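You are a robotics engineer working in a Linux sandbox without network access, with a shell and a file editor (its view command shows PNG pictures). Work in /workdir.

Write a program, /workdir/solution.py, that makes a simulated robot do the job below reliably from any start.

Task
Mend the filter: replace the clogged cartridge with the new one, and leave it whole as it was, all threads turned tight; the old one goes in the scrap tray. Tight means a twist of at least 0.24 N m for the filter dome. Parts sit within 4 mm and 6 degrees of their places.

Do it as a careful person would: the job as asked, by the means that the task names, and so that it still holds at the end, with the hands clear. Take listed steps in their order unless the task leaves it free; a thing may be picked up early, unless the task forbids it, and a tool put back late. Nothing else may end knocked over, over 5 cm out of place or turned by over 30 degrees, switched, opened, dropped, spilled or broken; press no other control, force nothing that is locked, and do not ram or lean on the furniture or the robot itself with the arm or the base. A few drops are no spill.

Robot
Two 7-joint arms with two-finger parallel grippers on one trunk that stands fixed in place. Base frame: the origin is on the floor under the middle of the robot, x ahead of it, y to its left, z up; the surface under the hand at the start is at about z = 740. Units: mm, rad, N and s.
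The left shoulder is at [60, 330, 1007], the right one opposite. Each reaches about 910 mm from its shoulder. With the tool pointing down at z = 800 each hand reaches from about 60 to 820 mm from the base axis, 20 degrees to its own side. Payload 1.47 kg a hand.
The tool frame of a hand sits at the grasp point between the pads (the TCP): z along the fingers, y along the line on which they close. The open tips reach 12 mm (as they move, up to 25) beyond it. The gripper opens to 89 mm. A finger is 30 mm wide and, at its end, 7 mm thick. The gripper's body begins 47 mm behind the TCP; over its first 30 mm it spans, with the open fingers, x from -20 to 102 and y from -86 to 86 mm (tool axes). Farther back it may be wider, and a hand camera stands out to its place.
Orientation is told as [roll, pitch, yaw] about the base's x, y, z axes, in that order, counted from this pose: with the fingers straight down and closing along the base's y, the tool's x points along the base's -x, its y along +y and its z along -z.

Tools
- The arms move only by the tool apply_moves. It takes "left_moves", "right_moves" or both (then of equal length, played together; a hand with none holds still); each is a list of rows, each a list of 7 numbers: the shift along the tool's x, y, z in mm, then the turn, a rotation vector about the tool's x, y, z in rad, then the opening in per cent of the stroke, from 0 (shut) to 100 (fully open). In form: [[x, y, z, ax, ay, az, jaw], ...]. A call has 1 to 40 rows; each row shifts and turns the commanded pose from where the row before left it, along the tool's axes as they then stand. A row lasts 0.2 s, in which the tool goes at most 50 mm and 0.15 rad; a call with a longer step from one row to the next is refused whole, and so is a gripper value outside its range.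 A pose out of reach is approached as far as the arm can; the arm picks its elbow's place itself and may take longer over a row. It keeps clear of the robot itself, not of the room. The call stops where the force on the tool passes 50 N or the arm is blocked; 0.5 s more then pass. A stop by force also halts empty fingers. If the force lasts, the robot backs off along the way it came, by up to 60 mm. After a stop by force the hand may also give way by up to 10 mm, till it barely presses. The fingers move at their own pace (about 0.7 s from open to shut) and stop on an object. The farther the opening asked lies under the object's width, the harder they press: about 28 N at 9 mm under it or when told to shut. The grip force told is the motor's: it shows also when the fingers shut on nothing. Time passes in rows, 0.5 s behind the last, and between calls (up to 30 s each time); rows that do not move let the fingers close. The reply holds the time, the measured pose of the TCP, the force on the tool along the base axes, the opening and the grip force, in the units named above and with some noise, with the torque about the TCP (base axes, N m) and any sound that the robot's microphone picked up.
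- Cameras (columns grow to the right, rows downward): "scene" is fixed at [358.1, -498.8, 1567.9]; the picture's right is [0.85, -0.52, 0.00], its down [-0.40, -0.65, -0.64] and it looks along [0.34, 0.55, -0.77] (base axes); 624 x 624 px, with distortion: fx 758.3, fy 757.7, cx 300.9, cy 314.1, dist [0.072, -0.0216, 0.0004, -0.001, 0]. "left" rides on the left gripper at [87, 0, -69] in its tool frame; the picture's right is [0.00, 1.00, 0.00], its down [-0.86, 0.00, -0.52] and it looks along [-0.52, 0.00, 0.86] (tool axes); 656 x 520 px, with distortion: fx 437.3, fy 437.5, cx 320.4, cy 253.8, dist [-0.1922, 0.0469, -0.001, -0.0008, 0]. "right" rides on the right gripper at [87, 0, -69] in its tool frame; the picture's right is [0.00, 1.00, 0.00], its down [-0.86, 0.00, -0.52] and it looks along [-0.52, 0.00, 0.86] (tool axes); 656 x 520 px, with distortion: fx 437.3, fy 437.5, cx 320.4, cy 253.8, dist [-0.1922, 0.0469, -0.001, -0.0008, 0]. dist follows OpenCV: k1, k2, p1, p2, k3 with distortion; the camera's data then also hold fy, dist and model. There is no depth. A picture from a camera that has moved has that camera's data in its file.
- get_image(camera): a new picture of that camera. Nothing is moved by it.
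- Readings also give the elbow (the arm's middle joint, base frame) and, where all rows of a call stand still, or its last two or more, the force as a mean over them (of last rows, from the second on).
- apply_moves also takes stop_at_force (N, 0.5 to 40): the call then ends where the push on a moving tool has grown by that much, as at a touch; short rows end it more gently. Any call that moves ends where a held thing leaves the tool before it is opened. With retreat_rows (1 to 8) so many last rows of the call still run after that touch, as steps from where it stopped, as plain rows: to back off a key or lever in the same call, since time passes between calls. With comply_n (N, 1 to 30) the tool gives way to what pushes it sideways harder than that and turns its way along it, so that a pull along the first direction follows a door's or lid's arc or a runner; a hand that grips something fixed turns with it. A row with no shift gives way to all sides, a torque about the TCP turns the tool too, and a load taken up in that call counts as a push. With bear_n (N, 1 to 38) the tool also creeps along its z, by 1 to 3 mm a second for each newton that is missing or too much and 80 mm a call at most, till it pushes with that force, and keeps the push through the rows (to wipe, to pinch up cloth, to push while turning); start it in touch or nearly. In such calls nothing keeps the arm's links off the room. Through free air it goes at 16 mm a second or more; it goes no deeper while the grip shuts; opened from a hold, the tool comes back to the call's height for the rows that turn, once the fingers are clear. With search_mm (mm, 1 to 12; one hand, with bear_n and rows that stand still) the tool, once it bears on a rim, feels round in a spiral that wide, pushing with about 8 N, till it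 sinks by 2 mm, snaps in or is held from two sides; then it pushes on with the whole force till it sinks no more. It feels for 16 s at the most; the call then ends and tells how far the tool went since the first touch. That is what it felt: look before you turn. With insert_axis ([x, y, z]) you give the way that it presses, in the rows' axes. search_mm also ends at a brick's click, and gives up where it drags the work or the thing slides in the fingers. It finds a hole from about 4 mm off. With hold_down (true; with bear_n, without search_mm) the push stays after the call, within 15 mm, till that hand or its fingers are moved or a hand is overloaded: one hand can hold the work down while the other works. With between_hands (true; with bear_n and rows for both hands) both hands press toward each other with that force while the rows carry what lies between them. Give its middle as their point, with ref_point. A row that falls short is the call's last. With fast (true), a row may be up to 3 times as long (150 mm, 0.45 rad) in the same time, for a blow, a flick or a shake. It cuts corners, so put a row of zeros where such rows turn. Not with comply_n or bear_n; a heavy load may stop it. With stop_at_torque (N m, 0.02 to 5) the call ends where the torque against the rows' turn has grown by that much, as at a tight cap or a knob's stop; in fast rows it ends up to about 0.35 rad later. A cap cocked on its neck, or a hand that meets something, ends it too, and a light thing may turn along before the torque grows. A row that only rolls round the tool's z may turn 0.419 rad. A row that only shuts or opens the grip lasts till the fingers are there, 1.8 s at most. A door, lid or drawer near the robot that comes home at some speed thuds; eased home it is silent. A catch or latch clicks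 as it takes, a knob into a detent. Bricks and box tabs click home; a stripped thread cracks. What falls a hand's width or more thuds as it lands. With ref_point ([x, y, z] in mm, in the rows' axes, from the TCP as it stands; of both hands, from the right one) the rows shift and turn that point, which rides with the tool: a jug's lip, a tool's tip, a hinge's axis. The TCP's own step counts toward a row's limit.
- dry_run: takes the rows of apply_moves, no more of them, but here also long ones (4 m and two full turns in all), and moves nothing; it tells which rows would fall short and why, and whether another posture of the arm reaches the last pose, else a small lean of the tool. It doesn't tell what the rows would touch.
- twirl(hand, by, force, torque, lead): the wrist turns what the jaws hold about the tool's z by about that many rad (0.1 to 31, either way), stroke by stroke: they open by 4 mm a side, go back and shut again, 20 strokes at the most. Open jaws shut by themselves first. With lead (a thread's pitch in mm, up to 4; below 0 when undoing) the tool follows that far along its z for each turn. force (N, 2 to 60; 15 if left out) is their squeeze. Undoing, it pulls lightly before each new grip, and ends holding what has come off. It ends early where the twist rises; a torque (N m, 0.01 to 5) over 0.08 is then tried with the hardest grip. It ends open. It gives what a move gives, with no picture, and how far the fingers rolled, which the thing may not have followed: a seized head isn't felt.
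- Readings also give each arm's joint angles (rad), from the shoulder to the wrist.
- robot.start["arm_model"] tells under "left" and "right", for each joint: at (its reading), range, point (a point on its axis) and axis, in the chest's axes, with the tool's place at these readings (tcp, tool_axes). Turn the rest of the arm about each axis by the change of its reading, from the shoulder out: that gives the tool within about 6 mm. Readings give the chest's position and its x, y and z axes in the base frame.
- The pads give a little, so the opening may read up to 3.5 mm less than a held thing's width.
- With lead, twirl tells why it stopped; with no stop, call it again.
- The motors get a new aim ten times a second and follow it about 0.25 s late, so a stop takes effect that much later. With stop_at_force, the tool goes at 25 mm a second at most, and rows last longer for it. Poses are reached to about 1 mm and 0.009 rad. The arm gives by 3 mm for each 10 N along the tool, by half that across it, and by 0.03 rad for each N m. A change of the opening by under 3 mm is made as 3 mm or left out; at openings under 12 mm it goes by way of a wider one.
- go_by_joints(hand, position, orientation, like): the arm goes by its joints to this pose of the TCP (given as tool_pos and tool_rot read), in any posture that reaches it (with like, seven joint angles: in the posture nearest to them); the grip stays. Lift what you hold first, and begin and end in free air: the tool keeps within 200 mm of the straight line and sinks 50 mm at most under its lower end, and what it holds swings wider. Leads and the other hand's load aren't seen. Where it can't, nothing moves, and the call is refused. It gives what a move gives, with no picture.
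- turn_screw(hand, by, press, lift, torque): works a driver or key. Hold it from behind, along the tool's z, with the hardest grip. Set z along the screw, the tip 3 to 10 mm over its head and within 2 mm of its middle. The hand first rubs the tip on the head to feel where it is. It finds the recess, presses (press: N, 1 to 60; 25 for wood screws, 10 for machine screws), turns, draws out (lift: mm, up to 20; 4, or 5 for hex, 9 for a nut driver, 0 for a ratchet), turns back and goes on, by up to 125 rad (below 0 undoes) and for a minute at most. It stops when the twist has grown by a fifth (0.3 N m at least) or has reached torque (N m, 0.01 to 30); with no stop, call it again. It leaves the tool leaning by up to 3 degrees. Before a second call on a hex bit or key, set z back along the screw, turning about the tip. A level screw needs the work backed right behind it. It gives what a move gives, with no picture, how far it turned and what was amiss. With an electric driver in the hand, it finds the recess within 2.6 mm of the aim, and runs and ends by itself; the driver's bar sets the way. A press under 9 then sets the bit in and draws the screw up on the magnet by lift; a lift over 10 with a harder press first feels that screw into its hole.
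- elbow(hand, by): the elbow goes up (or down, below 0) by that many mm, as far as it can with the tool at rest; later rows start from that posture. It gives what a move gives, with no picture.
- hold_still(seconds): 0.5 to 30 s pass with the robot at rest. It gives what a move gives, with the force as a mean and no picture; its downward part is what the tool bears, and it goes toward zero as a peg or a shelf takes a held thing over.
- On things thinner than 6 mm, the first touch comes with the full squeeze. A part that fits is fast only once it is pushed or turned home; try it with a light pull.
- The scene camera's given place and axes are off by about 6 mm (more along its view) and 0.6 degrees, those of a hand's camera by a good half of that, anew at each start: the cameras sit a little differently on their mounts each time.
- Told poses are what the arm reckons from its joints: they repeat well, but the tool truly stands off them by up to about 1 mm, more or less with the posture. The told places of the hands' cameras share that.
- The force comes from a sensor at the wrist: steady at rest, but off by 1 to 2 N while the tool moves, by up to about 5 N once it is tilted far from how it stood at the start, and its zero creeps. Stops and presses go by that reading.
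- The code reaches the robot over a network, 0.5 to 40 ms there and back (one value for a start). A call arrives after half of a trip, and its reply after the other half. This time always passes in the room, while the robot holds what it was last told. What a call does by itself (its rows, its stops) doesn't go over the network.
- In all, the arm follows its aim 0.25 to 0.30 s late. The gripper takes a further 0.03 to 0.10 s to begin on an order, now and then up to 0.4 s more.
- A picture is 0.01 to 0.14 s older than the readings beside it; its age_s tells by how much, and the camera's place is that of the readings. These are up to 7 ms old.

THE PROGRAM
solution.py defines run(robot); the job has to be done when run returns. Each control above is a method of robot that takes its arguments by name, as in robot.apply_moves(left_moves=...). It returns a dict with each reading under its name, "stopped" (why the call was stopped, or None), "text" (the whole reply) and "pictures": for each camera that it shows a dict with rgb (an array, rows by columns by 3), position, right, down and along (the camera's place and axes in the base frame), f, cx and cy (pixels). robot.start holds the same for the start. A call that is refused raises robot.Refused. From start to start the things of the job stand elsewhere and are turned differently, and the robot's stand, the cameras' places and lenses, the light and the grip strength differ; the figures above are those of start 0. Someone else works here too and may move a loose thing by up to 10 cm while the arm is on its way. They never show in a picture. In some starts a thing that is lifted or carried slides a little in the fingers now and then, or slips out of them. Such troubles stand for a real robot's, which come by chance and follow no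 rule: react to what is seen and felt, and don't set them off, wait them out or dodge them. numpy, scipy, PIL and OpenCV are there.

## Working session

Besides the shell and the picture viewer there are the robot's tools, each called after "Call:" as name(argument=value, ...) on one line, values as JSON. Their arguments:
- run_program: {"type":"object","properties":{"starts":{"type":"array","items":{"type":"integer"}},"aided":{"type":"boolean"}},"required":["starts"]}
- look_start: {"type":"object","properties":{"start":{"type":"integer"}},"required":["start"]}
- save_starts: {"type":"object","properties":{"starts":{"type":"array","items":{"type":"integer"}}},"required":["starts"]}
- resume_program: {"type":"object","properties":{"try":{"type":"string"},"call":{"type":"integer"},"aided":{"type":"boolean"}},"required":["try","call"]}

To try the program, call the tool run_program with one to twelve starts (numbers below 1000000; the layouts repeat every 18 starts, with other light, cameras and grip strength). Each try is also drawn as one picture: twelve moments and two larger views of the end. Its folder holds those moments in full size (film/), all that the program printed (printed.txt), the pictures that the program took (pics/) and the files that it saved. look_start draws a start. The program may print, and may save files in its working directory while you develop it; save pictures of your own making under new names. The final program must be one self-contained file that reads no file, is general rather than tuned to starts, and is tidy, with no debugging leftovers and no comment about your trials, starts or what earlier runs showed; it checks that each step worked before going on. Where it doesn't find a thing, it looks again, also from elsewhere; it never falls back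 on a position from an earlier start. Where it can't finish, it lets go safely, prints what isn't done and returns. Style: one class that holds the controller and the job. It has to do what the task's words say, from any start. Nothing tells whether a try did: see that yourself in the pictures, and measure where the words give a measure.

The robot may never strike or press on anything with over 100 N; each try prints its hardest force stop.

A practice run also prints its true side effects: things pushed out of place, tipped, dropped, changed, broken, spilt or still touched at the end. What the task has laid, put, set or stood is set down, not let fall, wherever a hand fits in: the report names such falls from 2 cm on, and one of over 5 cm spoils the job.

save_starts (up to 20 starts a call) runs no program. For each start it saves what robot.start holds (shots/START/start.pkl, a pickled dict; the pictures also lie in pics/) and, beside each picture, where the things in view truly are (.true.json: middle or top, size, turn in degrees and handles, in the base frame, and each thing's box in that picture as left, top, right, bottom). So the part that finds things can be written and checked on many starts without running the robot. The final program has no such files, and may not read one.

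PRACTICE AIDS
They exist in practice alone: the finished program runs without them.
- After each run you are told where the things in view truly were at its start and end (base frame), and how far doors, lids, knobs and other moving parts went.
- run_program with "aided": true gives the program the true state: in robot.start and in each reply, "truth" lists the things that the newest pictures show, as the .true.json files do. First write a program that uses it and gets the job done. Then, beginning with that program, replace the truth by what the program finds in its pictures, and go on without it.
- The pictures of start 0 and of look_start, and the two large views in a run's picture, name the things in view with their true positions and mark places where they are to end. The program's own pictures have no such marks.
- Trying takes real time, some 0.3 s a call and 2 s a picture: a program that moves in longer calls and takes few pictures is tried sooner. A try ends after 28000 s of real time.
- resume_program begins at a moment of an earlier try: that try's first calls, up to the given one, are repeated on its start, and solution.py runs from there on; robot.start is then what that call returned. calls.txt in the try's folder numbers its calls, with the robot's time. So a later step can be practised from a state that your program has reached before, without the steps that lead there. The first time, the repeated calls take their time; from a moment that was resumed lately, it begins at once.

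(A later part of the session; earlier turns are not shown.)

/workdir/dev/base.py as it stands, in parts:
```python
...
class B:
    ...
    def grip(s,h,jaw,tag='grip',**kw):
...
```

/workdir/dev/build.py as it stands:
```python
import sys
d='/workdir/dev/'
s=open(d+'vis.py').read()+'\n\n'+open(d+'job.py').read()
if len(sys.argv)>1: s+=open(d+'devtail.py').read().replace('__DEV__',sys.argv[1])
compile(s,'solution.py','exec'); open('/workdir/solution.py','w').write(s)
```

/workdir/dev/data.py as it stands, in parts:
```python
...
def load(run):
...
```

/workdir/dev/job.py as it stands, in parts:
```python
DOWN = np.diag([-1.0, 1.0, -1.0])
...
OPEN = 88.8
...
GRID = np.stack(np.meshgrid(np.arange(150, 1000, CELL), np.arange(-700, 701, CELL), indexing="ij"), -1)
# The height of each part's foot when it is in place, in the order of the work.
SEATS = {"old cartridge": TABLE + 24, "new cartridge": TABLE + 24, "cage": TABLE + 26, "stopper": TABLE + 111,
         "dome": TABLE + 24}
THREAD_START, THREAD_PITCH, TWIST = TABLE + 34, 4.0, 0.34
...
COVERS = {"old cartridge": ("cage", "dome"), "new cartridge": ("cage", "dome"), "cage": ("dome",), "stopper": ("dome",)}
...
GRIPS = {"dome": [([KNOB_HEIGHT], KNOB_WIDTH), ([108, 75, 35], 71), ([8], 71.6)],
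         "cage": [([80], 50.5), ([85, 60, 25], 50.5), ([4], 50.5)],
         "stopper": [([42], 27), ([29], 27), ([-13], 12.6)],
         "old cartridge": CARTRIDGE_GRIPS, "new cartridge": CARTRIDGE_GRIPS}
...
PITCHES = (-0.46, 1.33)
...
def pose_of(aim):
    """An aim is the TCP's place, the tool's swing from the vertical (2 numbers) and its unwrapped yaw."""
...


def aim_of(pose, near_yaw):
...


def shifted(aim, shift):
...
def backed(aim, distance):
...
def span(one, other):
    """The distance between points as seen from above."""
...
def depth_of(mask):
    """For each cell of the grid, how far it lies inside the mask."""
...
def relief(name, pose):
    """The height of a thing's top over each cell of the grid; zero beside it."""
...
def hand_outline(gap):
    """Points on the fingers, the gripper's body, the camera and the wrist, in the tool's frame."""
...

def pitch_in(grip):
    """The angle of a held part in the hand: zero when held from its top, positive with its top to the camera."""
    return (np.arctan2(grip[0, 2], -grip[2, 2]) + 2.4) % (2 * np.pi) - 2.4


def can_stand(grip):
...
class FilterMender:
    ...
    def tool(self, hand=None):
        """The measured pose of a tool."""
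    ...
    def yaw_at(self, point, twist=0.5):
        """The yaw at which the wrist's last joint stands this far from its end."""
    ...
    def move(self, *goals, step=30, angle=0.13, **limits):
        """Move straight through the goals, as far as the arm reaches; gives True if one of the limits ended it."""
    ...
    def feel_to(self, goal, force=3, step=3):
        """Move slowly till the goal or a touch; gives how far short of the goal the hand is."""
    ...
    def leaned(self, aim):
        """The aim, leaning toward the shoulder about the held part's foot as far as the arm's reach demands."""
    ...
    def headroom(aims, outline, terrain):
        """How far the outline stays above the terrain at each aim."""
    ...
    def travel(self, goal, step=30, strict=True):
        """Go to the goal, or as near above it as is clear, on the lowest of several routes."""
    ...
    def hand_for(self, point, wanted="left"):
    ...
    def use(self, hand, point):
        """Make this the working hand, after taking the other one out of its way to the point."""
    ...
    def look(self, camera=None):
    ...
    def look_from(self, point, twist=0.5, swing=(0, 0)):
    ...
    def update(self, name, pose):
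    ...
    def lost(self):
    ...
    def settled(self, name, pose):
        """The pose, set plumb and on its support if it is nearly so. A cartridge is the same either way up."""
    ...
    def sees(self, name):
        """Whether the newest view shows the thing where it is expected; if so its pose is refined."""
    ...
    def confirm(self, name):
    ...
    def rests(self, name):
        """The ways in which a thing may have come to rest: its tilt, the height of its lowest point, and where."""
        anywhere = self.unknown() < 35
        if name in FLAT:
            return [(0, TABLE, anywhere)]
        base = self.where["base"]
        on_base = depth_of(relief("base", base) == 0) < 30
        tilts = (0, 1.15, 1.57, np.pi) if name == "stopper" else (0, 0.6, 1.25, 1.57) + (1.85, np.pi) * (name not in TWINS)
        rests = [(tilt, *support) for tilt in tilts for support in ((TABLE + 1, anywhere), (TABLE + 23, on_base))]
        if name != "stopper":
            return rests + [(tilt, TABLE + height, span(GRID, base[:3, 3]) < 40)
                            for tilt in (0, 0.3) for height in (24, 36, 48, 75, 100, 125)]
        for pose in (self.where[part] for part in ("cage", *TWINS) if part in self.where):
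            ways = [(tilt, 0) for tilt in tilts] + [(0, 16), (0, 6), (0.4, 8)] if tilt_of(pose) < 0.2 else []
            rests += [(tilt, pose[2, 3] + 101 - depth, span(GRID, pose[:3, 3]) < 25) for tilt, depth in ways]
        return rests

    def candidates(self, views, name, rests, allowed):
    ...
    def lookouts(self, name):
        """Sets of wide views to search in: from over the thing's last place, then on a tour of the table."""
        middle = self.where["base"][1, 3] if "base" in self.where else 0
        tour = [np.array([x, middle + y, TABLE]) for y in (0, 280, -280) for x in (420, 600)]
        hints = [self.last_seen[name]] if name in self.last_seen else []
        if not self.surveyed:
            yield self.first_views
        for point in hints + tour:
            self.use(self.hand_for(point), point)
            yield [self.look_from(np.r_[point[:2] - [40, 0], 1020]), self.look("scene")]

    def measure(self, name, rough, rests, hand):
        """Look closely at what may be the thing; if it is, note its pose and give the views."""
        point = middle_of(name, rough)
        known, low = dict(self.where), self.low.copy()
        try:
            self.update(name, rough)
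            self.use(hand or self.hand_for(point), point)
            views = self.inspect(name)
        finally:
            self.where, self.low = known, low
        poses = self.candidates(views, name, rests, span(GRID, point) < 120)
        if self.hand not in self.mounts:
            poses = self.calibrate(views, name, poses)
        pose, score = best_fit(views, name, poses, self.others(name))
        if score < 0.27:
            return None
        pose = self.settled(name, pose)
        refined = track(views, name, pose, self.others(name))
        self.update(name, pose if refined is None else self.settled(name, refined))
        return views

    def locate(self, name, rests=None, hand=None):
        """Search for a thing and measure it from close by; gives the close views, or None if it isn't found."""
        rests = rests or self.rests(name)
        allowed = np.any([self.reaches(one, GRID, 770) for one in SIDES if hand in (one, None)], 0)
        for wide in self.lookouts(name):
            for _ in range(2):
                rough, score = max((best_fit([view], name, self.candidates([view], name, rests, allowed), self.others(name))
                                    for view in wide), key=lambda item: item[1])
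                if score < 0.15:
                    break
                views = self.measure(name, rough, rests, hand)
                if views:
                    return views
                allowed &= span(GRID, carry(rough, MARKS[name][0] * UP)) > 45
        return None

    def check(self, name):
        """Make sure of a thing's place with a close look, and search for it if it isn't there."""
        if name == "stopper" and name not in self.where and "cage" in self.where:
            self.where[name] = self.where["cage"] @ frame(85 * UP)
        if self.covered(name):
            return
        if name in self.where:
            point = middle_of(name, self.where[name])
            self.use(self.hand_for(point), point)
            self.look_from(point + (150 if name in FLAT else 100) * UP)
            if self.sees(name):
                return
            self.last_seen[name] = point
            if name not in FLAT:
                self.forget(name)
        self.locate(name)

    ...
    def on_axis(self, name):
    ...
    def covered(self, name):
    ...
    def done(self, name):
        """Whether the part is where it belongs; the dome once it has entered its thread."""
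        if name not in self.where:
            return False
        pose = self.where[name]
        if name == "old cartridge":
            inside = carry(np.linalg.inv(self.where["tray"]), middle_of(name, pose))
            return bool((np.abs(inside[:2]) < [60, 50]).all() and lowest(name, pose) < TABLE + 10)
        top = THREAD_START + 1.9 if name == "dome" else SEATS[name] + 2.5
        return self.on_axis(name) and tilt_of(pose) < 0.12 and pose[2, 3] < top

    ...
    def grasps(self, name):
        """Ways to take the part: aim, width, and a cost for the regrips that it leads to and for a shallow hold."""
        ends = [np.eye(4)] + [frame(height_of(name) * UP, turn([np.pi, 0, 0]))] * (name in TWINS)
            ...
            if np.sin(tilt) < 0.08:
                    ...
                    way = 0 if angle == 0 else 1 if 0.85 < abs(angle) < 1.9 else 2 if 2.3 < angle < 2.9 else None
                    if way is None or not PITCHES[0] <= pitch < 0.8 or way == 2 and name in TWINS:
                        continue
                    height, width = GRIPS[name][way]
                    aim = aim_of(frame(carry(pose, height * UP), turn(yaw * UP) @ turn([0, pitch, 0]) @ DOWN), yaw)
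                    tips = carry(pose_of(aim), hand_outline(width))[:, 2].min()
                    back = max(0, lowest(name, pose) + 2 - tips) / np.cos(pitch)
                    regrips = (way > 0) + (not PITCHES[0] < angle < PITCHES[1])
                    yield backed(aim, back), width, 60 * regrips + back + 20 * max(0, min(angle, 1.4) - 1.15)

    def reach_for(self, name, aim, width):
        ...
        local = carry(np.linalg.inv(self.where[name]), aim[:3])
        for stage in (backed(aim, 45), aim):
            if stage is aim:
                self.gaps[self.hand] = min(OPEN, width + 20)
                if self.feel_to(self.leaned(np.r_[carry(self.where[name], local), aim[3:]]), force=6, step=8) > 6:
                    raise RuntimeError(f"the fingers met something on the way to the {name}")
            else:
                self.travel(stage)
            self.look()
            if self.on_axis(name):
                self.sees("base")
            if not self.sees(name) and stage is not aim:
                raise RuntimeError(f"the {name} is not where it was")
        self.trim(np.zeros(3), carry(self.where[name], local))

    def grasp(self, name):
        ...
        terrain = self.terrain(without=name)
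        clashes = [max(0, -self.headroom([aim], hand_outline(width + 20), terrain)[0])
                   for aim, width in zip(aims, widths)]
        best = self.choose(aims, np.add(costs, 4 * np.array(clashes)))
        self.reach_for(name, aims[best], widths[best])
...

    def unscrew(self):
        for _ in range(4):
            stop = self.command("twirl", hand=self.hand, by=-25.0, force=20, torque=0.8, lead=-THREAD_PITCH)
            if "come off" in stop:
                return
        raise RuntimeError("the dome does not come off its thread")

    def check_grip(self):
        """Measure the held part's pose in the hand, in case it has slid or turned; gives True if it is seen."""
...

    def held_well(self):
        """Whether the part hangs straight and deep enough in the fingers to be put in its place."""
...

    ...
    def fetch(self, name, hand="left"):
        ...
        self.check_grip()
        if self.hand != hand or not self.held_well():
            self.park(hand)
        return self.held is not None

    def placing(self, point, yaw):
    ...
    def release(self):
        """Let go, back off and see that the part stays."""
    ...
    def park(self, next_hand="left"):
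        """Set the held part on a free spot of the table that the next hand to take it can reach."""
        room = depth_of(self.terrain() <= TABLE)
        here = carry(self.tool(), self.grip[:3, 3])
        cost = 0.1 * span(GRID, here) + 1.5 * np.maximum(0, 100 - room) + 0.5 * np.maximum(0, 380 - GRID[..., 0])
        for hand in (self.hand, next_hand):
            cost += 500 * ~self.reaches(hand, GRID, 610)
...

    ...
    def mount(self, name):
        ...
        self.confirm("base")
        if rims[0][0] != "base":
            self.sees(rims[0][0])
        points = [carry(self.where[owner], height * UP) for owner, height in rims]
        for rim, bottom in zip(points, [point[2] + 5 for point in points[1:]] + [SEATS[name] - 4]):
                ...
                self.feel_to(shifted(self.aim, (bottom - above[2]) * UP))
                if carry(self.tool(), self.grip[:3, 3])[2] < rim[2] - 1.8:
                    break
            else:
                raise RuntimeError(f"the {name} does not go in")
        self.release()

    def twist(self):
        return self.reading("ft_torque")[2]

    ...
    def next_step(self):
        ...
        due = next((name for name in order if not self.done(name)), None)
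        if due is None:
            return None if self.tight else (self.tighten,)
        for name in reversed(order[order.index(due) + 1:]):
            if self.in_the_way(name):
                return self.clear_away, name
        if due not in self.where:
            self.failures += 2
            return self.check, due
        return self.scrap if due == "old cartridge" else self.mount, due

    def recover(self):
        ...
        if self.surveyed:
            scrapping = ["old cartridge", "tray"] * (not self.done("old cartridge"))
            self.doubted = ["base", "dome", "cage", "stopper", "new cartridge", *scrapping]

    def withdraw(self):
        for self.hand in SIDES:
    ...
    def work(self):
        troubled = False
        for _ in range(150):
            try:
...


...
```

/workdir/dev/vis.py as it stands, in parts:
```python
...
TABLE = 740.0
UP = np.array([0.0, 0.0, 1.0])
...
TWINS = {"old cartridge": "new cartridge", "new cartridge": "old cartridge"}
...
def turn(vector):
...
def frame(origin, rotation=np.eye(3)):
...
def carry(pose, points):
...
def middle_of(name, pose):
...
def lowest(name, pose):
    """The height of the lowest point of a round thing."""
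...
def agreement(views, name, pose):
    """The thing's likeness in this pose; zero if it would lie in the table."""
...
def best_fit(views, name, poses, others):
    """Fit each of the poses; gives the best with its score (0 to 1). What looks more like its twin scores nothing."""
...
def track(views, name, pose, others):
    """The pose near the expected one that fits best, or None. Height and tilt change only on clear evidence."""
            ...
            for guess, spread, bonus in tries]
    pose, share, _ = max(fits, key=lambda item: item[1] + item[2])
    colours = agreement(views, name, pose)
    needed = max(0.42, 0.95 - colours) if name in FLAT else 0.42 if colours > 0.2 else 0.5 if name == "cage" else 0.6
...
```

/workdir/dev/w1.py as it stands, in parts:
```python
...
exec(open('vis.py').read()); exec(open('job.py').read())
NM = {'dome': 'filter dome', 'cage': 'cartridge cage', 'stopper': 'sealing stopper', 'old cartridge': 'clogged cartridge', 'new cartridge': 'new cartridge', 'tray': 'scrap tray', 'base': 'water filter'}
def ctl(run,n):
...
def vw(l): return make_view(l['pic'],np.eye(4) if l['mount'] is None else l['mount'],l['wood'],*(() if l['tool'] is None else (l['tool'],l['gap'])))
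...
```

```bash
cd /workdir && python3 - <<'EOF'
import re
p='dev/job.py'; s=open(p).read()
def rep(a,b):
    global s
    assert s.count(a)==1,(s.count(a),a)
    s=s.replace(a,b)
# 1 grasps
rep('''                    if way is None or not PITCHES[0] <= pitch < 0.8 or way == 2 and name in TWINS:
                        continue
                    height, width = GRIPS[name][way]
                    aim = aim_of(frame(carry(pose, height * UP), turn(yaw * UP) @ turn([0, pitch, 0]) @ DOWN), yaw)
                    tips = carry(pose_of(aim), hand_outline(width))[:, 2].min()
                    back = max(0, lowest(name, pose) + 2 - tips) / np.cos(pitch)
                    regrips = (way > 0) + (not PITCHES[0] < angle < PITCHES[1])
                    yield backed(aim, back), width, 60 * regrips + back + 20 * max(0, min(angle, 1.4) - 1.15)
''','''                    if way is None or not PITCHES[0] <= pitch < 0.8:
                        continue
                    heights, width = GRIPS[name][way]
                    rotation = turn(yaw * UP) @ turn([0, pitch, 0]) @ DOWN
                    regrips = (way > 0) + (not PITCHES[0] < angle < PITCHES[1])
                    for rank, height in enumerate(height for height in heights if fits_in_hand(name, height, angle)):
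                        aim = aim_of(frame(carry(pose, height * UP), rotation), yaw)
                        tips = carry(pose_of(aim), hand_outline(width))[:, 2].min()
                        back = max(0, lowest(name, pose) + 2 - tips) / np.cos(pitch)
                        cost = 60 * regrips + back + 8 * rank + 20 * max(0, min(angle, 1.4) - 1.15)
                        yield backed(aim, back), width, cost
''')
rep('''def pitch_in(grip):''','''def fits_in_hand(name, height, angle):
    """Whether the part stays clear of the gripper's body when taken at this height and angle."""
    return lowest(name, frame([0, 0, 0], turn([0, np.pi - abs(angle), 0])) @ frame(-height * UP)) > -44


def pitch_in(grip):''')
rep('''        clashes = [max(0, -self.headroom([aim], hand_outline(width + 20), terrain)[0])
                   for aim, width in zip(aims, widths)]
''','''        clashes = [max(0, -self.headroom([aim, backed(aim, 20)], hand_outline(width + 20), terrain).min())
                   for aim, width in zip(aims, widths)]
''')
# 3 reach_for
rep('''        for stage in (backed(aim, 45), aim):
            if stage is aim:
                self.gaps[self.hand] = min(OPEN, width + 20)
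                if self.feel_to(self.leaned(np.r_[carry(self.where[name], local), aim[3:]]), force=6, step=8) > 6:
                    raise RuntimeError(f"the fingers met something on the way to the {name}")
            else:
                self.travel(stage)
            self.look()
            if self.on_axis(name):
                self.sees("base")
            if not self.sees(name) and stage is not aim:
                raise RuntimeError(f"the {name} is not where it was")
        self.trim''','''        things = ["base"] * self.on_axis(name) + [name]
        self.travel(backed(aim, 45))
        self.look()
        for thing in things:
            self.confirm(thing)
        self.gaps[self.hand] = min(OPEN, width + 20)
        if self.feel_to(self.leaned(np.r_[carry(self.where[name], local), aim[3:]]), force=6, step=8) > 6:
            raise RuntimeError(f"the fingers met something on the way to the {name}")
        self.look()
        for thing in things:
            self.sees(thing)
        self.trim''')
# 2 unscrew
rep('''    def unscrew(self):
        for _ in range(4):
''','''    def unscrew(self):
        """Take the gripped dome off its thread; if it only sits on the thread's start, by short, slow turns."""
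        for _ in range(5 if self.where["dome"][2, 3] > THREAD_START - 1.5 else 0):
            self.move(self.aim + [0, 0, 0.4, 0, 0, 0.6], angle=0.05, stop_at_torque=0.2)
            if self.feel_to(shifted(self.aim, 5 * UP), step=2) < 1.5:
                return
        for _ in range(4):
''')
# 4 stopper
rep('''        if rims[0][0] != "base":
            self.sees(rims[0][0])
''','''        if name == "cage":
            self.sees("new cartridge")
''')
rep('''                raise RuntimeError(f"the {name} does not go in")
        self.release()
''','''                raise RuntimeError(f"the {name} does not go in")
        if name == "stopper":
            self.feel_to(shifted(self.aim, (SEATS[name] - 3 - self.foot()[2]) * UP), force=8)
        self.release()
''')
rep('''                if carry(self.tool(), self.grip[:3, 3])[2] < rim[2] - 1.8:''','''                if self.foot()[2] < rim[2] - 1.8:''')
rep('''        here = carry(self.tool(), self.grip[:3, 3])
        cost = 0.1 * span(GRID, here) + 1.5 * np.maximum(0, 100 - room) + 0.5 * np.maximum(0, 380 - GRID[..., 0])
''','''        cramped = np.maximum(0, (100 if can_stand(self.grip) else 150) - room)
        cost = 0.1 * span(GRID, self.foot()) + 1.5 * cramped + 0.5 * np.maximum(0, 380 - GRID[..., 0])
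''')
rep('''    def held_well(self):''','''    def foot(self):
        """Where the held part's foot is."""
        return carry(self.tool(), self.grip[:3, 3])

    def held_well(self):''')
# 5 loop guard
rep('''        if self.hand != hand or not self.held_well():
            self.park(hand)
''','''        if self.hand != hand or not self.held_well():
            self.failures += 0.5
            self.park(hand)
''')
# 6 search
rep('''        tour = [np.array([x, middle + y, TABLE]) for y in (0, 280, -280) for x in (420, 600)]
        hints = [self.last_seen[name]] if name in self.last_seen else []
        if not self.surveyed:
            yield self.first_views
        for point in hints + tour:
            self.use(self.hand_for(point), point)
            yield [self.look_from(np.r_[point[:2] - [40, 0], 1020]), self.look("scene")]
''','''        tour = [np.array([x, middle + y, TABLE]) for y in (0, 250, -250) for x in (430, 650)]
        hints = [self.last_seen[name]] if name in self.last_seen else []
        if not self.surveyed:
            yield self.first_views
        for point in hints + tour:
            self.use(self.hand_for(point), point)
            x, y, _ = point - turn(self.yaw_at(point) * UP) @ [130, 0, 0]
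            yield [self.look_from(np.array([max(x, 300), y, np.clip(self.aim[2], 1020, 1080)]))]
''')
rep('''        if due not in self.where:
            self.failures += 2
            return self.check, due
        return''','''        return''')
rep('''        if due is None:
            return None if self.tight else (self.tighten,)
''','''        if due is None:
            return None if self.tight else (self.tighten,)
        for name in self.lost():
            if name != "stopper" or name == due:
                self.failures += 4
                return self.check, name
''')
rep('''            scrapping = ["old cartridge", "tray"] * (not self.done("old cartridge"))
            self.doubted = ["base", "dome", "cage", "stopper", "new cartridge", *scrapping]
''','''            scrapping = ["old cartridge", "tray"] * (not self.done("old cartridge"))
            things = ["base", "dome", "cage", "new cartridge", *scrapping]
            self.doubted = sorted(things, key=lambda name: name in self.where) + ["stopper"]
''')
rep("for _ in range(150):","for _ in range(120):")
open(p,'w').write(s)
EOF
cat > dev/w2.py <<'EOF'
# seat hypotheses: true and false shares
import sys,glob,os
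from w1 import *
out={}
for run in sorted(os.path.basename(d) for p in sys.argv[1:] for d in glob.glob('/workdir/runs/%s_start*'%p)):
    L=load(run)
    for i,l in enumerate(L):
        if l['tool'] is None or l['held'] or 'base' not in l['where'] or l['mount'] is None or 'water filter' not in l['truth']: continue
        b=l['where']['base']
        if span(l['tool'][:3,3],b[:3,3])>70 or l['tool'][2,3]<880 or l['tag'] in('survey','tighten'): continue
        v=vw(l)
        for name in ('cage','dome','new cartridge','old cartridge'):
            t=l['truth'].get(NM[name]); there=t is not None and span(np.array(t['centre']),b[:3,3])<8
            others=[(k,p) for k,p in l['where'].items() if k!=name]
            if any(NM[c] in l['truth'] and span(np.array(l['truth'][NM[c]]['centre']),b[:3,3])<8 for c in COVERS.get(name,())+((TWINS[name],) if name in TWINS else ())): continue
            if name=='dome' and l['tool'][2,3]<950: continue
            h=frame(np.r_[b[:2,3],THREAD_START if name=='dome' else SEATS[name]])
            p=track([v],name,h,others)
            k=(name,there,p is not None); out[k]=out.get(k,0)+1
            if there!=(p is not None): print(run[4:],i,l['tag'],name,'there' if there else 'FALSE',None if t is None else (t['centre'],t['tilt']),None if p is None else (middle_of(name,p).round().tolist(),'ag %.2f'%agreement([v],name,p)),'z%d'%l['tool'][2,3])
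print(out)
EOF
cd dev && time python3 w2.py 022 023 2>&1 | cut -c1-170 | tail -60
```

```text
start55 58 check cage cage there ([497.0, -61.0, 816.0], 0) None z1020
start55 67 check cage cage there ([497.0, -61.0, 816.0], 0) None z909
start55 168 check base cage FALSE ([517.0, -45.0, 816.0], 0) ([492.0, -66.0, 813.0], 'ag 0.25') z913
start56 227 check base new cartridge FALSE ([672.0, 311.0, 794.0], 0) ([672.0, 312.0, 795.0], 'ag 0.99') z944
start56 227 check base old cartridge FALSE ([390.0, 94.0, 814.0], 0) ([672.0, 312.0, 795.0], 'ag 0.61') z944
start56 228 check base new cartridge FALSE ([672.0, 311.0, 794.0], 0) ([673.0, 312.0, 795.0], 'ag 0.90') z926
start56 228 check base old cartridge FALSE ([390.0, 94.0, 814.0], 0) ([673.0, 312.0, 795.0], 'ag 0.64') z926
start56 229 check base new cartridge FALSE ([672.0, 311.0, 794.0], 0) ([673.0, 312.0, 795.0], 'ag 0.97') z925
start56 229 check base old cartridge FALSE ([390.0, 94.0, 814.0], 0) ([673.0, 312.0, 795.0], 'ag 0.68') z925
start56 230 check base new cartridge FALSE ([672.0, 311.0, 794.0], 0) ([672.0, 312.0, 795.0], 'ag 0.97') z925
start56 230 check base old cartridge FALSE ([390.0, 94.0, 814.0], 0) ([672.0, 312.0, 795.0], 'ag 0.66') z925
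start56 243 check old cartridge cage FALSE None ([399.0, 89.0, 805.0], 'ag 0.35') z928
{('dome', np.True_, True): 46, ('cage', np.True_, True): 407, ('cage', np.False_, False): 135, ('old cartridge', np.True_, True): 35, ('new cartridge', np.True_, True): 5
real	3m59.793s
user	3m48.204s
sys	0m3.740s
```

```bash
cd /workdir && for n in tray dome base "new cartridge" "old cartridge" cage stopper; do echo -n "$n: "; grep -h "best_fit $n 4 views" runs/02[0-2]_start*/printed.txt | sed -E 's/.* q ([0-9.]+) .*/\1/' | sort -n | tr '\n' ' '; echo; done; cd dev; time python3 w1.py close 020_start{2,3,4,5,11,13} 023_start{54,55,56,57,58,59,60,61} 2>&1 | grep -E " cage" | cut -c1-120
```

```text
tray: 0.79 0.79 0.79 0.80 0.81 0.81 0.81 0.81 0.82 0.82 0.82 0.83 0.83 0.83 0.83 0.86 0.86 0.88 
dome: 0.47 0.49 0.51 0.54 0.56 0.60 0.60 0.60 0.60 0.61 0.61 0.62 0.62 0.63 0.63 0.63 0.63 0.64 0.66 0.68 
base: 0.36 0.37 0.43 0.44 0.45 0.47 0.47 0.48 0.48 0.48 0.48 0.49 0.50 0.51 0.52 0.52 0.52 0.56 
new cartridge: 0.34 0.68 0.70 0.70 0.71 0.73 0.73 0.73 0.74 0.75 0.76 0.77 0.78 0.78 0.78 0.79 0.79 0.79 
old cartridge: 0.64 0.71 0.76 
cage: 0.48 0.50 
stopper: 0.49 
4 43 cage OK  0.48 [607, 142, 790] 0 T 0
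13 61 cage OK  0.50 [450, 97, 766] 90 T 90
54 23 cage bad 0.18 [614, 83, 788] 178 T [616, 83, 816] 0
54 27 cage OK  0.25 [615, 83, 814] 179 T 0
54 33 cage bad 0.08 [792, 11, 788] 1 T [616, 83, 816] 0
54 34 cage bad 0.06 [806, -185, 793] 31 T [616, 83, 816] 0
54 167 cage OK  0.21 [617, 81, 815] 2 T 0
54 171 cage OK  0.27 [615, 82, 816] 1 T 0
54 177 cage bad 0.08 [782, 44, 797] 33 T [616, 83, 816] 0
54 178 cage bad 0.06 [791, 10, 789] 1 T [616, 83, 816] 0
54 298 cage OK  0.30 [616, 81, 816] 1 T 0
54 455 cage bad 0.10 [531, 331, 797] 33 T [507, 323, 817] 1
54 459 cage bad 0.06 [827, 471, 797] 35 T [507, 323, 817] 1
54 465 cage bad 0.11 [631, -226, 788] 179 T [507, 323, 817] 1
54 469 cage OK  0.39 [506, 323, 817] 1 T 1
55 40 cage bad 0.28 [498, -62, 793] 178 T [497, -61, 816] 0
55 44 cage OK  0.32 [497, -61, 816] 0 T 0
55 50 cage bad 0.06 [738, 499, 781] 67 T [497, -61, 816] 0
55 54 cage bad 0.08 [796, 539, 789] 0 T [497, -61, 816] 0
55 178 cage OK  0.42 [516, -44, 816] 0 T 0
55 255 cage OK  0.36 [408, 444, 766] 90 T 90
55 402 cage OK  0.29 [570, 38, 764] 90 T 90
55 473 cage OK  0.43 [435, 49, 816] 0 T 0
55 477 cage bad 0.04 [538, 150, 789] 3 T [434, 49, 816] 0
55 483 cage OK  0.51 [434, 49, 816] 0 T 0
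56 23 cage OK  0.34 [597, 130, 816] 0 T 0
56 27 cage bad 0.11 [597, 132, 782] 95 T [597, 129, 816] 0
56 33 cage bad 0.17 [598, 128, 793] 177 T [597, 129, 816] 0
56 37 cage bad 0.00  T [597, 129, 816] 0
56 161 cage OK  0.41 [599, 128, 816] 0 T 0
56 320 cage bad 0.08 [684, -200, 791] 178 T [388, 133, 816] 0
56 324 cage OK  0.23 [391, 135, 816] 3 T 0
56 330 cage OK  0.38 [388, 133, 816] 0 T 0
56 334 cage bad 0.00  T [388, 133, 816] 0
57 100 cage OK  0.41 [435, 184, 765] 91 T 90
58 40 cage OK  0.34 [688, 65, 817] 0 T 0
58 44 cage bad 0.10 [853, 181, 796] 30 T [688, 66, 816] 0
58 50 cage OK  0.27 [688, 65, 817] 0 T 0
58 54 cage bad 0.10 [735, 281, 767] 93 T [688, 66, 816] 0
58 180 cage OK  0.38 [688, 67, 817] 0 T 0
59 23 cage bad 0.12 [679, 118, 816] 179 T [681, 114, 816] 0
59 27 cage bad 0.00  T [681, 114, 816] 0
59 33 cage OK  0.31 [682, 113, 816] 0 T 0
59 37 cage bad 0.13 [684, 111, 813] 0 T [681, 114, 816] 0
real	6m8.539s
user	5m54.663s
sys	0m5.705s
```

```bash
cd /workdir && grep -A1 "best_fit new cartridge 4 views.* q 0.34" runs/02[0-2]_start*/printed.txt | cut -c1-200; grep -h -A1 "best_fit base 4 views" runs/023_start*/printed.txt | grep -v "locate new" | grep -v '^--' | cut -c1-170 | head -30
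```

```text
runs/021_start5/printed.txt:    best_fit new cartridge 4 views 6 poses q 0.34 ([647.0, 360.0, 794.0], 0) 0.6s
runs/021_start5/printed.txt-  25    57  located new cartridge True pic11 [647.2, 359.6, 744.0] ERR [0.2, 0.6, 0.1] tilt 0/0
    best_fit base 4 views 6 poses q 0.50 ([615.0, 82.0, 763.0], 0) 0.3s
    best_fit base 4 views 6 poses q 0.35 ([507.0, 325.0, 763.0], 0) 0.6s
 813  1916  located base True pic381 [507.4, 325.3, 739.7] ERR [-0.3, 0.5, -1.3] tilt 0/1
    best_fit base 4 views 6 poses q 0.50 ([493.0, -60.0, 763.0], 0) 0.3s
    best_fit base 4 views 6 poses q 0.50 ([496.0, -62.0, 763.0], 0) 0.4s
 109   299  located base True pic36 [495.8, -62.2, 739.6] ERR [0.2, 0.2, -0.5] tilt 0/0
    best_fit base 4 views 6 poses q 0.41 ([515.0, -44.0, 763.0], 0) 0.5s
 397   973  located base True pic174 [515.2, -43.7, 739.5] ERR [-0.2, 0.3, -0.5] tilt 0/0
    best_fit base 4 views 6 poses q 0.71 ([437.0, 48.0, 763.0], 0) 0.5s
 557  1331  located base True pic244 [436.8, 48.4, 739.6] ERR [0.0, 0.0, -0.4] tilt 0/0
    best_fit base 4 views 6 poses q 0.42 ([597.0, 129.0, 763.0], 0) 0.5s
    best_fit base 4 views 6 poses q 0.37 ([597.0, 129.0, 763.0], 0) 0.6s
 345   805  located base True pic157 [597.5, 129.1, 739.5] ERR [0.3, 0.7, -0.5] tilt 0/0
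    best_fit base 4 views 6 poses q 0.07 ([672.0, 310.0, 763.0], 0) 0.8s
    best_fit base 1 views 6 poses q 0.21 ([667.0, 303.0, 763.0], 0) 0.4s
    best_fit base 4 views 6 poses q 0.08 ([669.0, 311.0, 763.0], 0) 0.5s
 503  1152   travel left [380.2, 129.6, 1021.1, 0.0, -0.0, -0.06] goal z 1020 elbow [107.0, 458.0, 1272.0] q7 -2.2
    best_fit base 4 views 6 poses q 0.43 ([392.0, 95.0, 763.0], 0) 0.5s
 514  1173  located base True pic236 [391.5, 95.4, 739.5] ERR [0.4, 1.2, -0.5] tilt 0/0
    best_fit base 4 views 6 poses q 0.45 ([389.0, 132.0, 763.0], 0) 0.6s
 826  1657  located base True pic315 [389.3, 131.9, 739.9] ERR [0.7, 0.8, -0.1] tilt 0/0
    best_fit base 4 views 6 poses q 0.46 ([544.0, 83.0, 763.0], 0) 0.3s
    best_fit base 4 views 6 poses q 0.62 ([547.0, 81.0, 762.0], 0) 1.2s
 322   606  located base True pic96 [547.3, 80.6, 739.2] ERR [-0.2, -0.1, -0.8] tilt 0/0
    best_fit base 4 views 6 poses q 0.48 ([686.0, 62.0, 763.0], 0) 0.3s
    best_fit base 4 views 6 poses q 0.55 ([687.0, 65.0, 763.0], 0) 0.4s
 107   313  located base True pic36 [686.9, 64.8, 739.6] ERR [-0.4, -0.5, -0.4] tilt 0/0
    best_fit base 4 views 6 poses q 0.36 ([547.0, 278.0, 764.0], 0) 0.5s
 568  1370  located base True pic253 [546.6, 277.7, 740.4] ERR [-0.7, 1.3, -0.6] tilt 0/1
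    best_fit base 4 views 6 poses q 0.45 ([683.0, 113.0, 763.0], 0) 0.3s
```

```bash
cd /workdir/dev && python3 show.py 021_start5 8,9,10,11 "new cartridge" 0.7; grep -B8 -A3 "best_fit new cartridge 4 views" ../runs/021_start5/printed.txt | cut -c1-170; grep "sees new" ../runs/021_start5/printed.txt | cut -c1-150
```

```text
  17    40  locate new cartridge
    best_fit new cartridge 1 views 6 poses q 0.64 ([641.0, 356.0, 796.0], 2) 0.1s
    best_fit new cartridge 1 views 6 poses q 0.17 ([611.0, 68.0, 794.0], 6) 0.1s
    best_fit new cartridge 1 views 6 poses q 0.56 ([645.0, 363.0, 792.0], 5) 0.1s
  18    45   travel left [581.2, 353.0, 927.1, 0.01, -0.3, 0.55] goal z 928 elbow [123.0, 320.0, 1298.0] q7 -2.7
  20    50   travel left [631.3, 356.0, 910.5, 0.0, -0.0, 2.75] goal z 910 elbow [234.0, 222.0, 1223.0] q7 -0.8
  22    54   travel left [631.0, 356.0, 918.3, 0.0, -0.0, 1.65] goal z 910 elbow [226.0, 251.0, 1241.0] q7 -1.8
  24    57   travel left [631.9, 355.4, 909.9, 0.0, -0.0, 0.55] goal z 910 elbow [225.0, 275.0, 1249.0] q7 -2.9
    best_fit new cartridge 4 views 6 poses q 0.34 ([647.0, 360.0, 794.0], 0) 0.6s
  25    57  located new cartridge True pic11 [647.2, 359.6, 744.0] ERR [0.2, 0.6, 0.1] tilt 0/0
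  25    57 STEP clear_away dome
  27    62   travel left [682.1, 114.2, 967.2, 0.0, -0.0, 0.17] goal z 967 elbow [269.0, 219.0, 1187.0] q7 -2.8
 114   266   pic32 sees new cartridge True sh 0.75/0.78 ag 0.99 at [647.1, 359.7, 744.1] tilt 0.0 moved [-0.1, 0.1, 0.1] ERR [0.2, 0.7, 0.2] tilt 0/0
 116   269   pic33 sees new cartridge True sh 0.82/0.86 ag 0.66 at [647.1, 359.5, 744.0] tilt 0.0 moved [-0.1, -0.2, -0.1] ERR [0.1, 0.6, 0.1] tilt 0/
 120   274   pic34 sees new cartridge True sh 0.76/0.83 ag 0.66 at [647.2, 360.1, 778.6] tilt 0.0 moved [-0.1, 0.4, -0.1] ERR [0.2, 1.1, -0.3] tilt 0/
 123   278   pic35 sees new cartridge True sh 0.75/0.84 ag 0.55 at [681.9, 113.8, 823.5] tilt 0.3 moved [-0.3, 0.0, 8.3] ERR [0.1, 0.6, 8.6] tilt 0/0
 132   291   pic36 sees new cartridge True sh 0.46/0.83 ag 0.92 at [682.7, 113.8, 764.1] tilt 0.0 moved [-0.0, 0.2, -8.1] ERR [-0.3, 0.8, 0.2] tilt 0/
 144   307   pic40 sees new cartridge True sh 0.61/0.62 ag 0.76 at [682.5, 113.8, 764.1] tilt 0.0 moved [0.3, -0.0, -0.0] ERR [-0.5, 0.8, 0.2] tilt 0/
```

View /workdir/v/a.png

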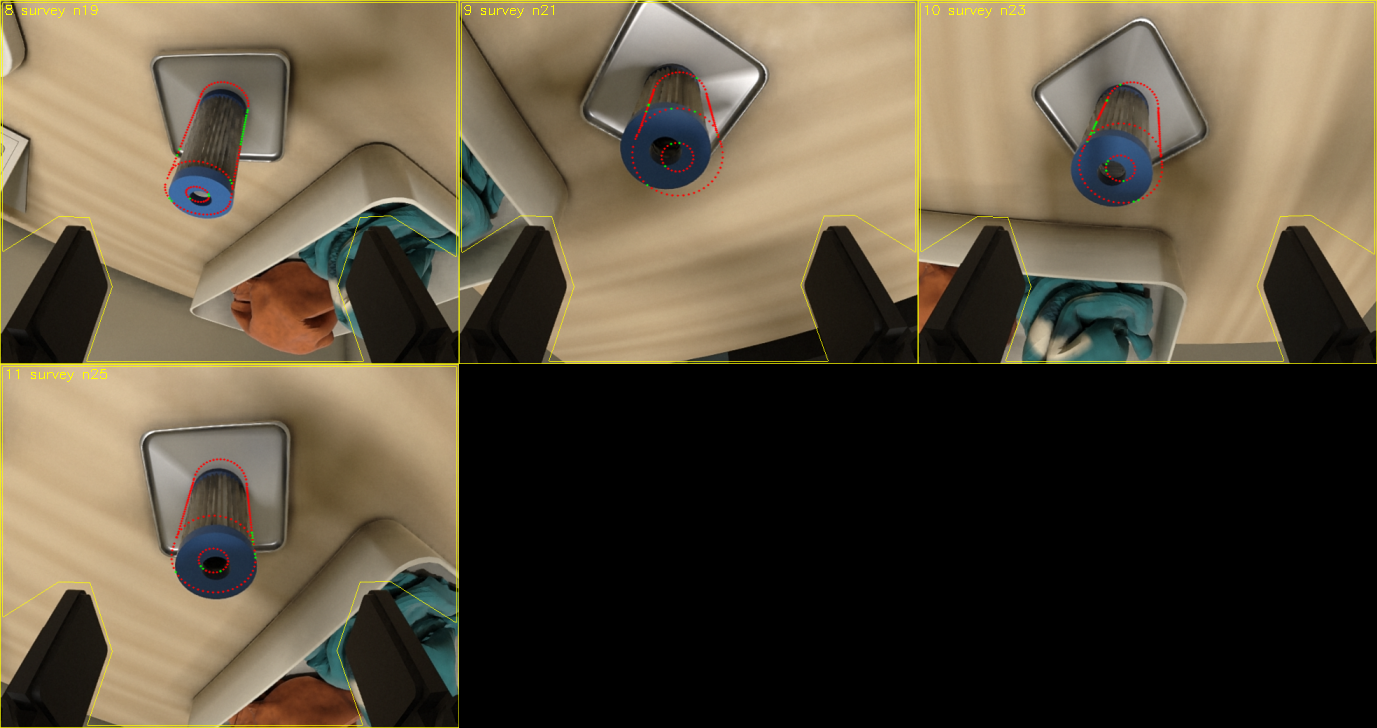

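```bash
cd /workdir/dev && python3 show.py 021_start5 34,35 "new cartridge" 1.0; cd ..; grep -h " sees " runs/02[0-3]_start*/printed.txt | python3 -c "
import sys,re,collections
import numpy as np
c=collections.Counter(); 
for l in sys.stdin:
    m=re.search(r'sees (.*) True.*ERR \[(.*)\] tilt',l)
    if m:
        e=np.array(eval(m[2])); c[m[1],'n']+=1
        if np.abs(e).max()>5: c[m[1],'bad']+=1
print(sorted(c.items()))
"; for d in runs/02[0-2]_start*; do grep -E " sees .* True.*ERR \[(.*, )?-?([5-9]|[1-9][0-9]+)\.[0-9][],]" $d/printed.txt | sed "s/^/${d:5} /" | cut -c1-170; done
```

```text
[(('base', 'bad'), 9), (('base', 'n'), 370), (('cage', 'bad'), 8), (('cage', 'n'), 396), (('dome', 'n'), 340), (('new cartridge', 'bad'), 1), (('new cartridge', 'n'), 222), (('old cartridge', 'n'), 218), (('stopper', 'n'), 176), (('tray', 'n'), 49)]
021_start5  123   278   pic35 sees new cartridge True sh 0.75/0.84 ag 0.55 at [681.9, 113.8, 823.5] tilt 0.3 moved [-0.3, 0.0, 8.3] ERR [0.1, 0.6, 8.6] tilt 0/0
```

View /workdir/v/a.png

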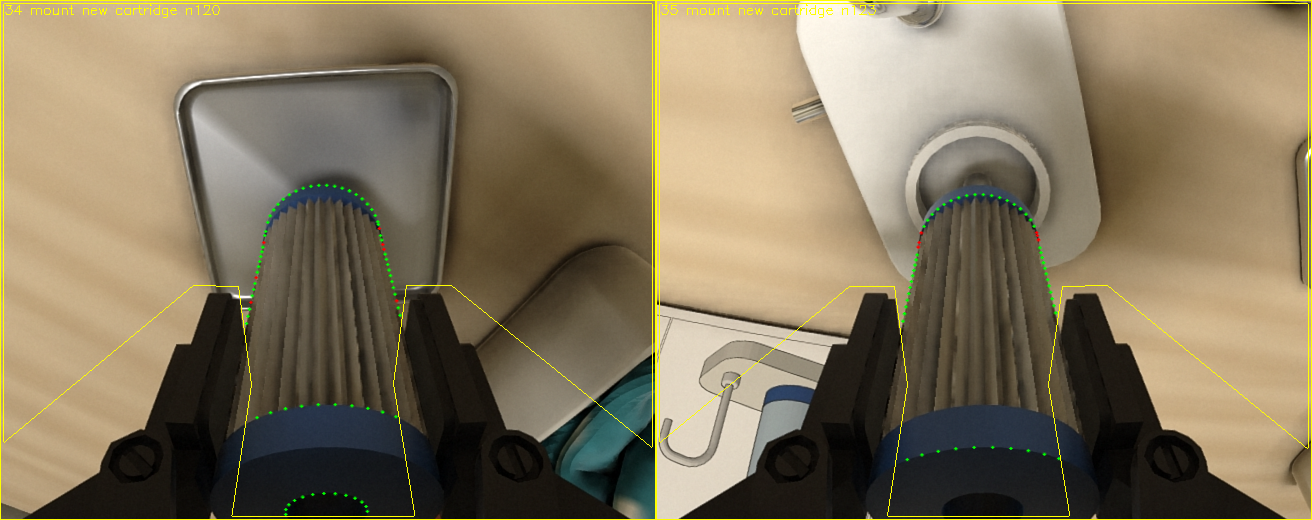

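```bash
cd /workdir && python3 - <<'EOF'
def edit(p,pairs):
    s=open(p).read()
    for a,b in pairs:
        assert s.count(a)==1,(s.count(a),a)
        s=s.replace(a,b)
    open(p,'w').write(s)
edit('dev/vis.py',[('''    pose, share, _ = max(fits, key=lambda item: item[1] + item[2])
''','''    pose, share, _ = max(fits, key=lambda item: item[1] + item[2] - 0.08 * (item[0][2, 3] > pose[2, 3] + 4))
''')])
edit('dev/job.py',[('''        pose, score = best_fit(views, name, poses, self.others(name))
        if score < 0.27:
            return None
        pose = self.settled(name, pose)
        refined = track(views, name, pose, self.others(name))
        self.update(name, pose if refined is None else self.settled(name, refined))
        return views
''','''        others = self.others(name)
        pose, score = best_fit(views, name, poses, others)
        refined = track(views, name, self.settled(name, pose), others) if score > 0.15 else None
        if refined is not None:
            pose, score = refined, max(score, best_fit(views, name, [refined], others)[1])
        if score < (0.25 if name == "cage" else 0.33):
            return None
        self.update(name, self.settled(name, pose))
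        return views
'''),
('''        base = self.where["base"]
        on_base = depth_of(relief("base", base) == 0) < 30
        tilts = (0, 1.15, 1.57, np.pi) if name == "stopper" else (0, 0.6, 1.25, 1.57) + (1.85, np.pi) * (name not in TWINS)
        rests = [(tilt, *support) for tilt in tilts for support in ((TABLE + 1, anywhere), (TABLE + 23, on_base))]
''','''        base = self.where["base"]
        off_base = depth_of(relief("base", base) == 0)
        supports = (TABLE + 1, anywhere & (off_base > 0)), (TABLE + 23, off_base < 30)
        tilts = (0, 1.15, 1.57, np.pi) if name == "stopper" else (0, 0.6, 1.25, 1.57, 1.85, np.pi)
        rests = [(tilt, *support) for tilt in (tilts[:4] if name in TWINS else tilts) for support in supports]
'''),
('''        if name == "stopper" and name not in self.where and "cage" in self.where:
            self.where[name] = self.where["cage"] @ frame(85 * UP)
        if self.covered(name):
''','''        if name not in self.where:
            self.presume(name)
        if self.covered(name):
'''),
('''    def check(self, name):''','''    def presume(self, name):
        """Expect a lost stopper in the cage, and a part that fell from over the filter back on it."""
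        axis = self.where["base"][:3, 3]
        if name == "stopper":
            if "cage" in self.where:
                self.where[name] = self.where["cage"] @ frame(85 * UP)
        elif span(self.last_seen[name], axis) < 50:
            self.where[name] = frame(np.r_[axis[:2], THREAD_START if name == "dome" else SEATS[name]])

    def check(self, name):'''),
('''                rough, score = max((best_fit([view], name, self.candidates([view], name, rests, allowed), self.others(name))
                                    for view in wide), key=lambda item: item[1])
''','''                hits = [best_fit([view], name, self.candidates([view], name, rests, allowed), self.others(name))
                        for view in wide]
                rough, score = max(hits, key=lambda item: item[1])
'''),
])
EOF
grep -n "def covered" -A3 dev/job.py
```

```text
559:    def covered(self, name):
560-        return self.on_axis(name) and any(self.on_axis(cover) or cover in self.lost() for cover in COVERS.get(name, ()))
561-
562-    def done(self, name):
```

```bash
cd /workdir
python3 dev/build.py "dict(verbose=1,drops=2,cap=800)" && python3 -c "import solution"
```

```text
(no output)
```

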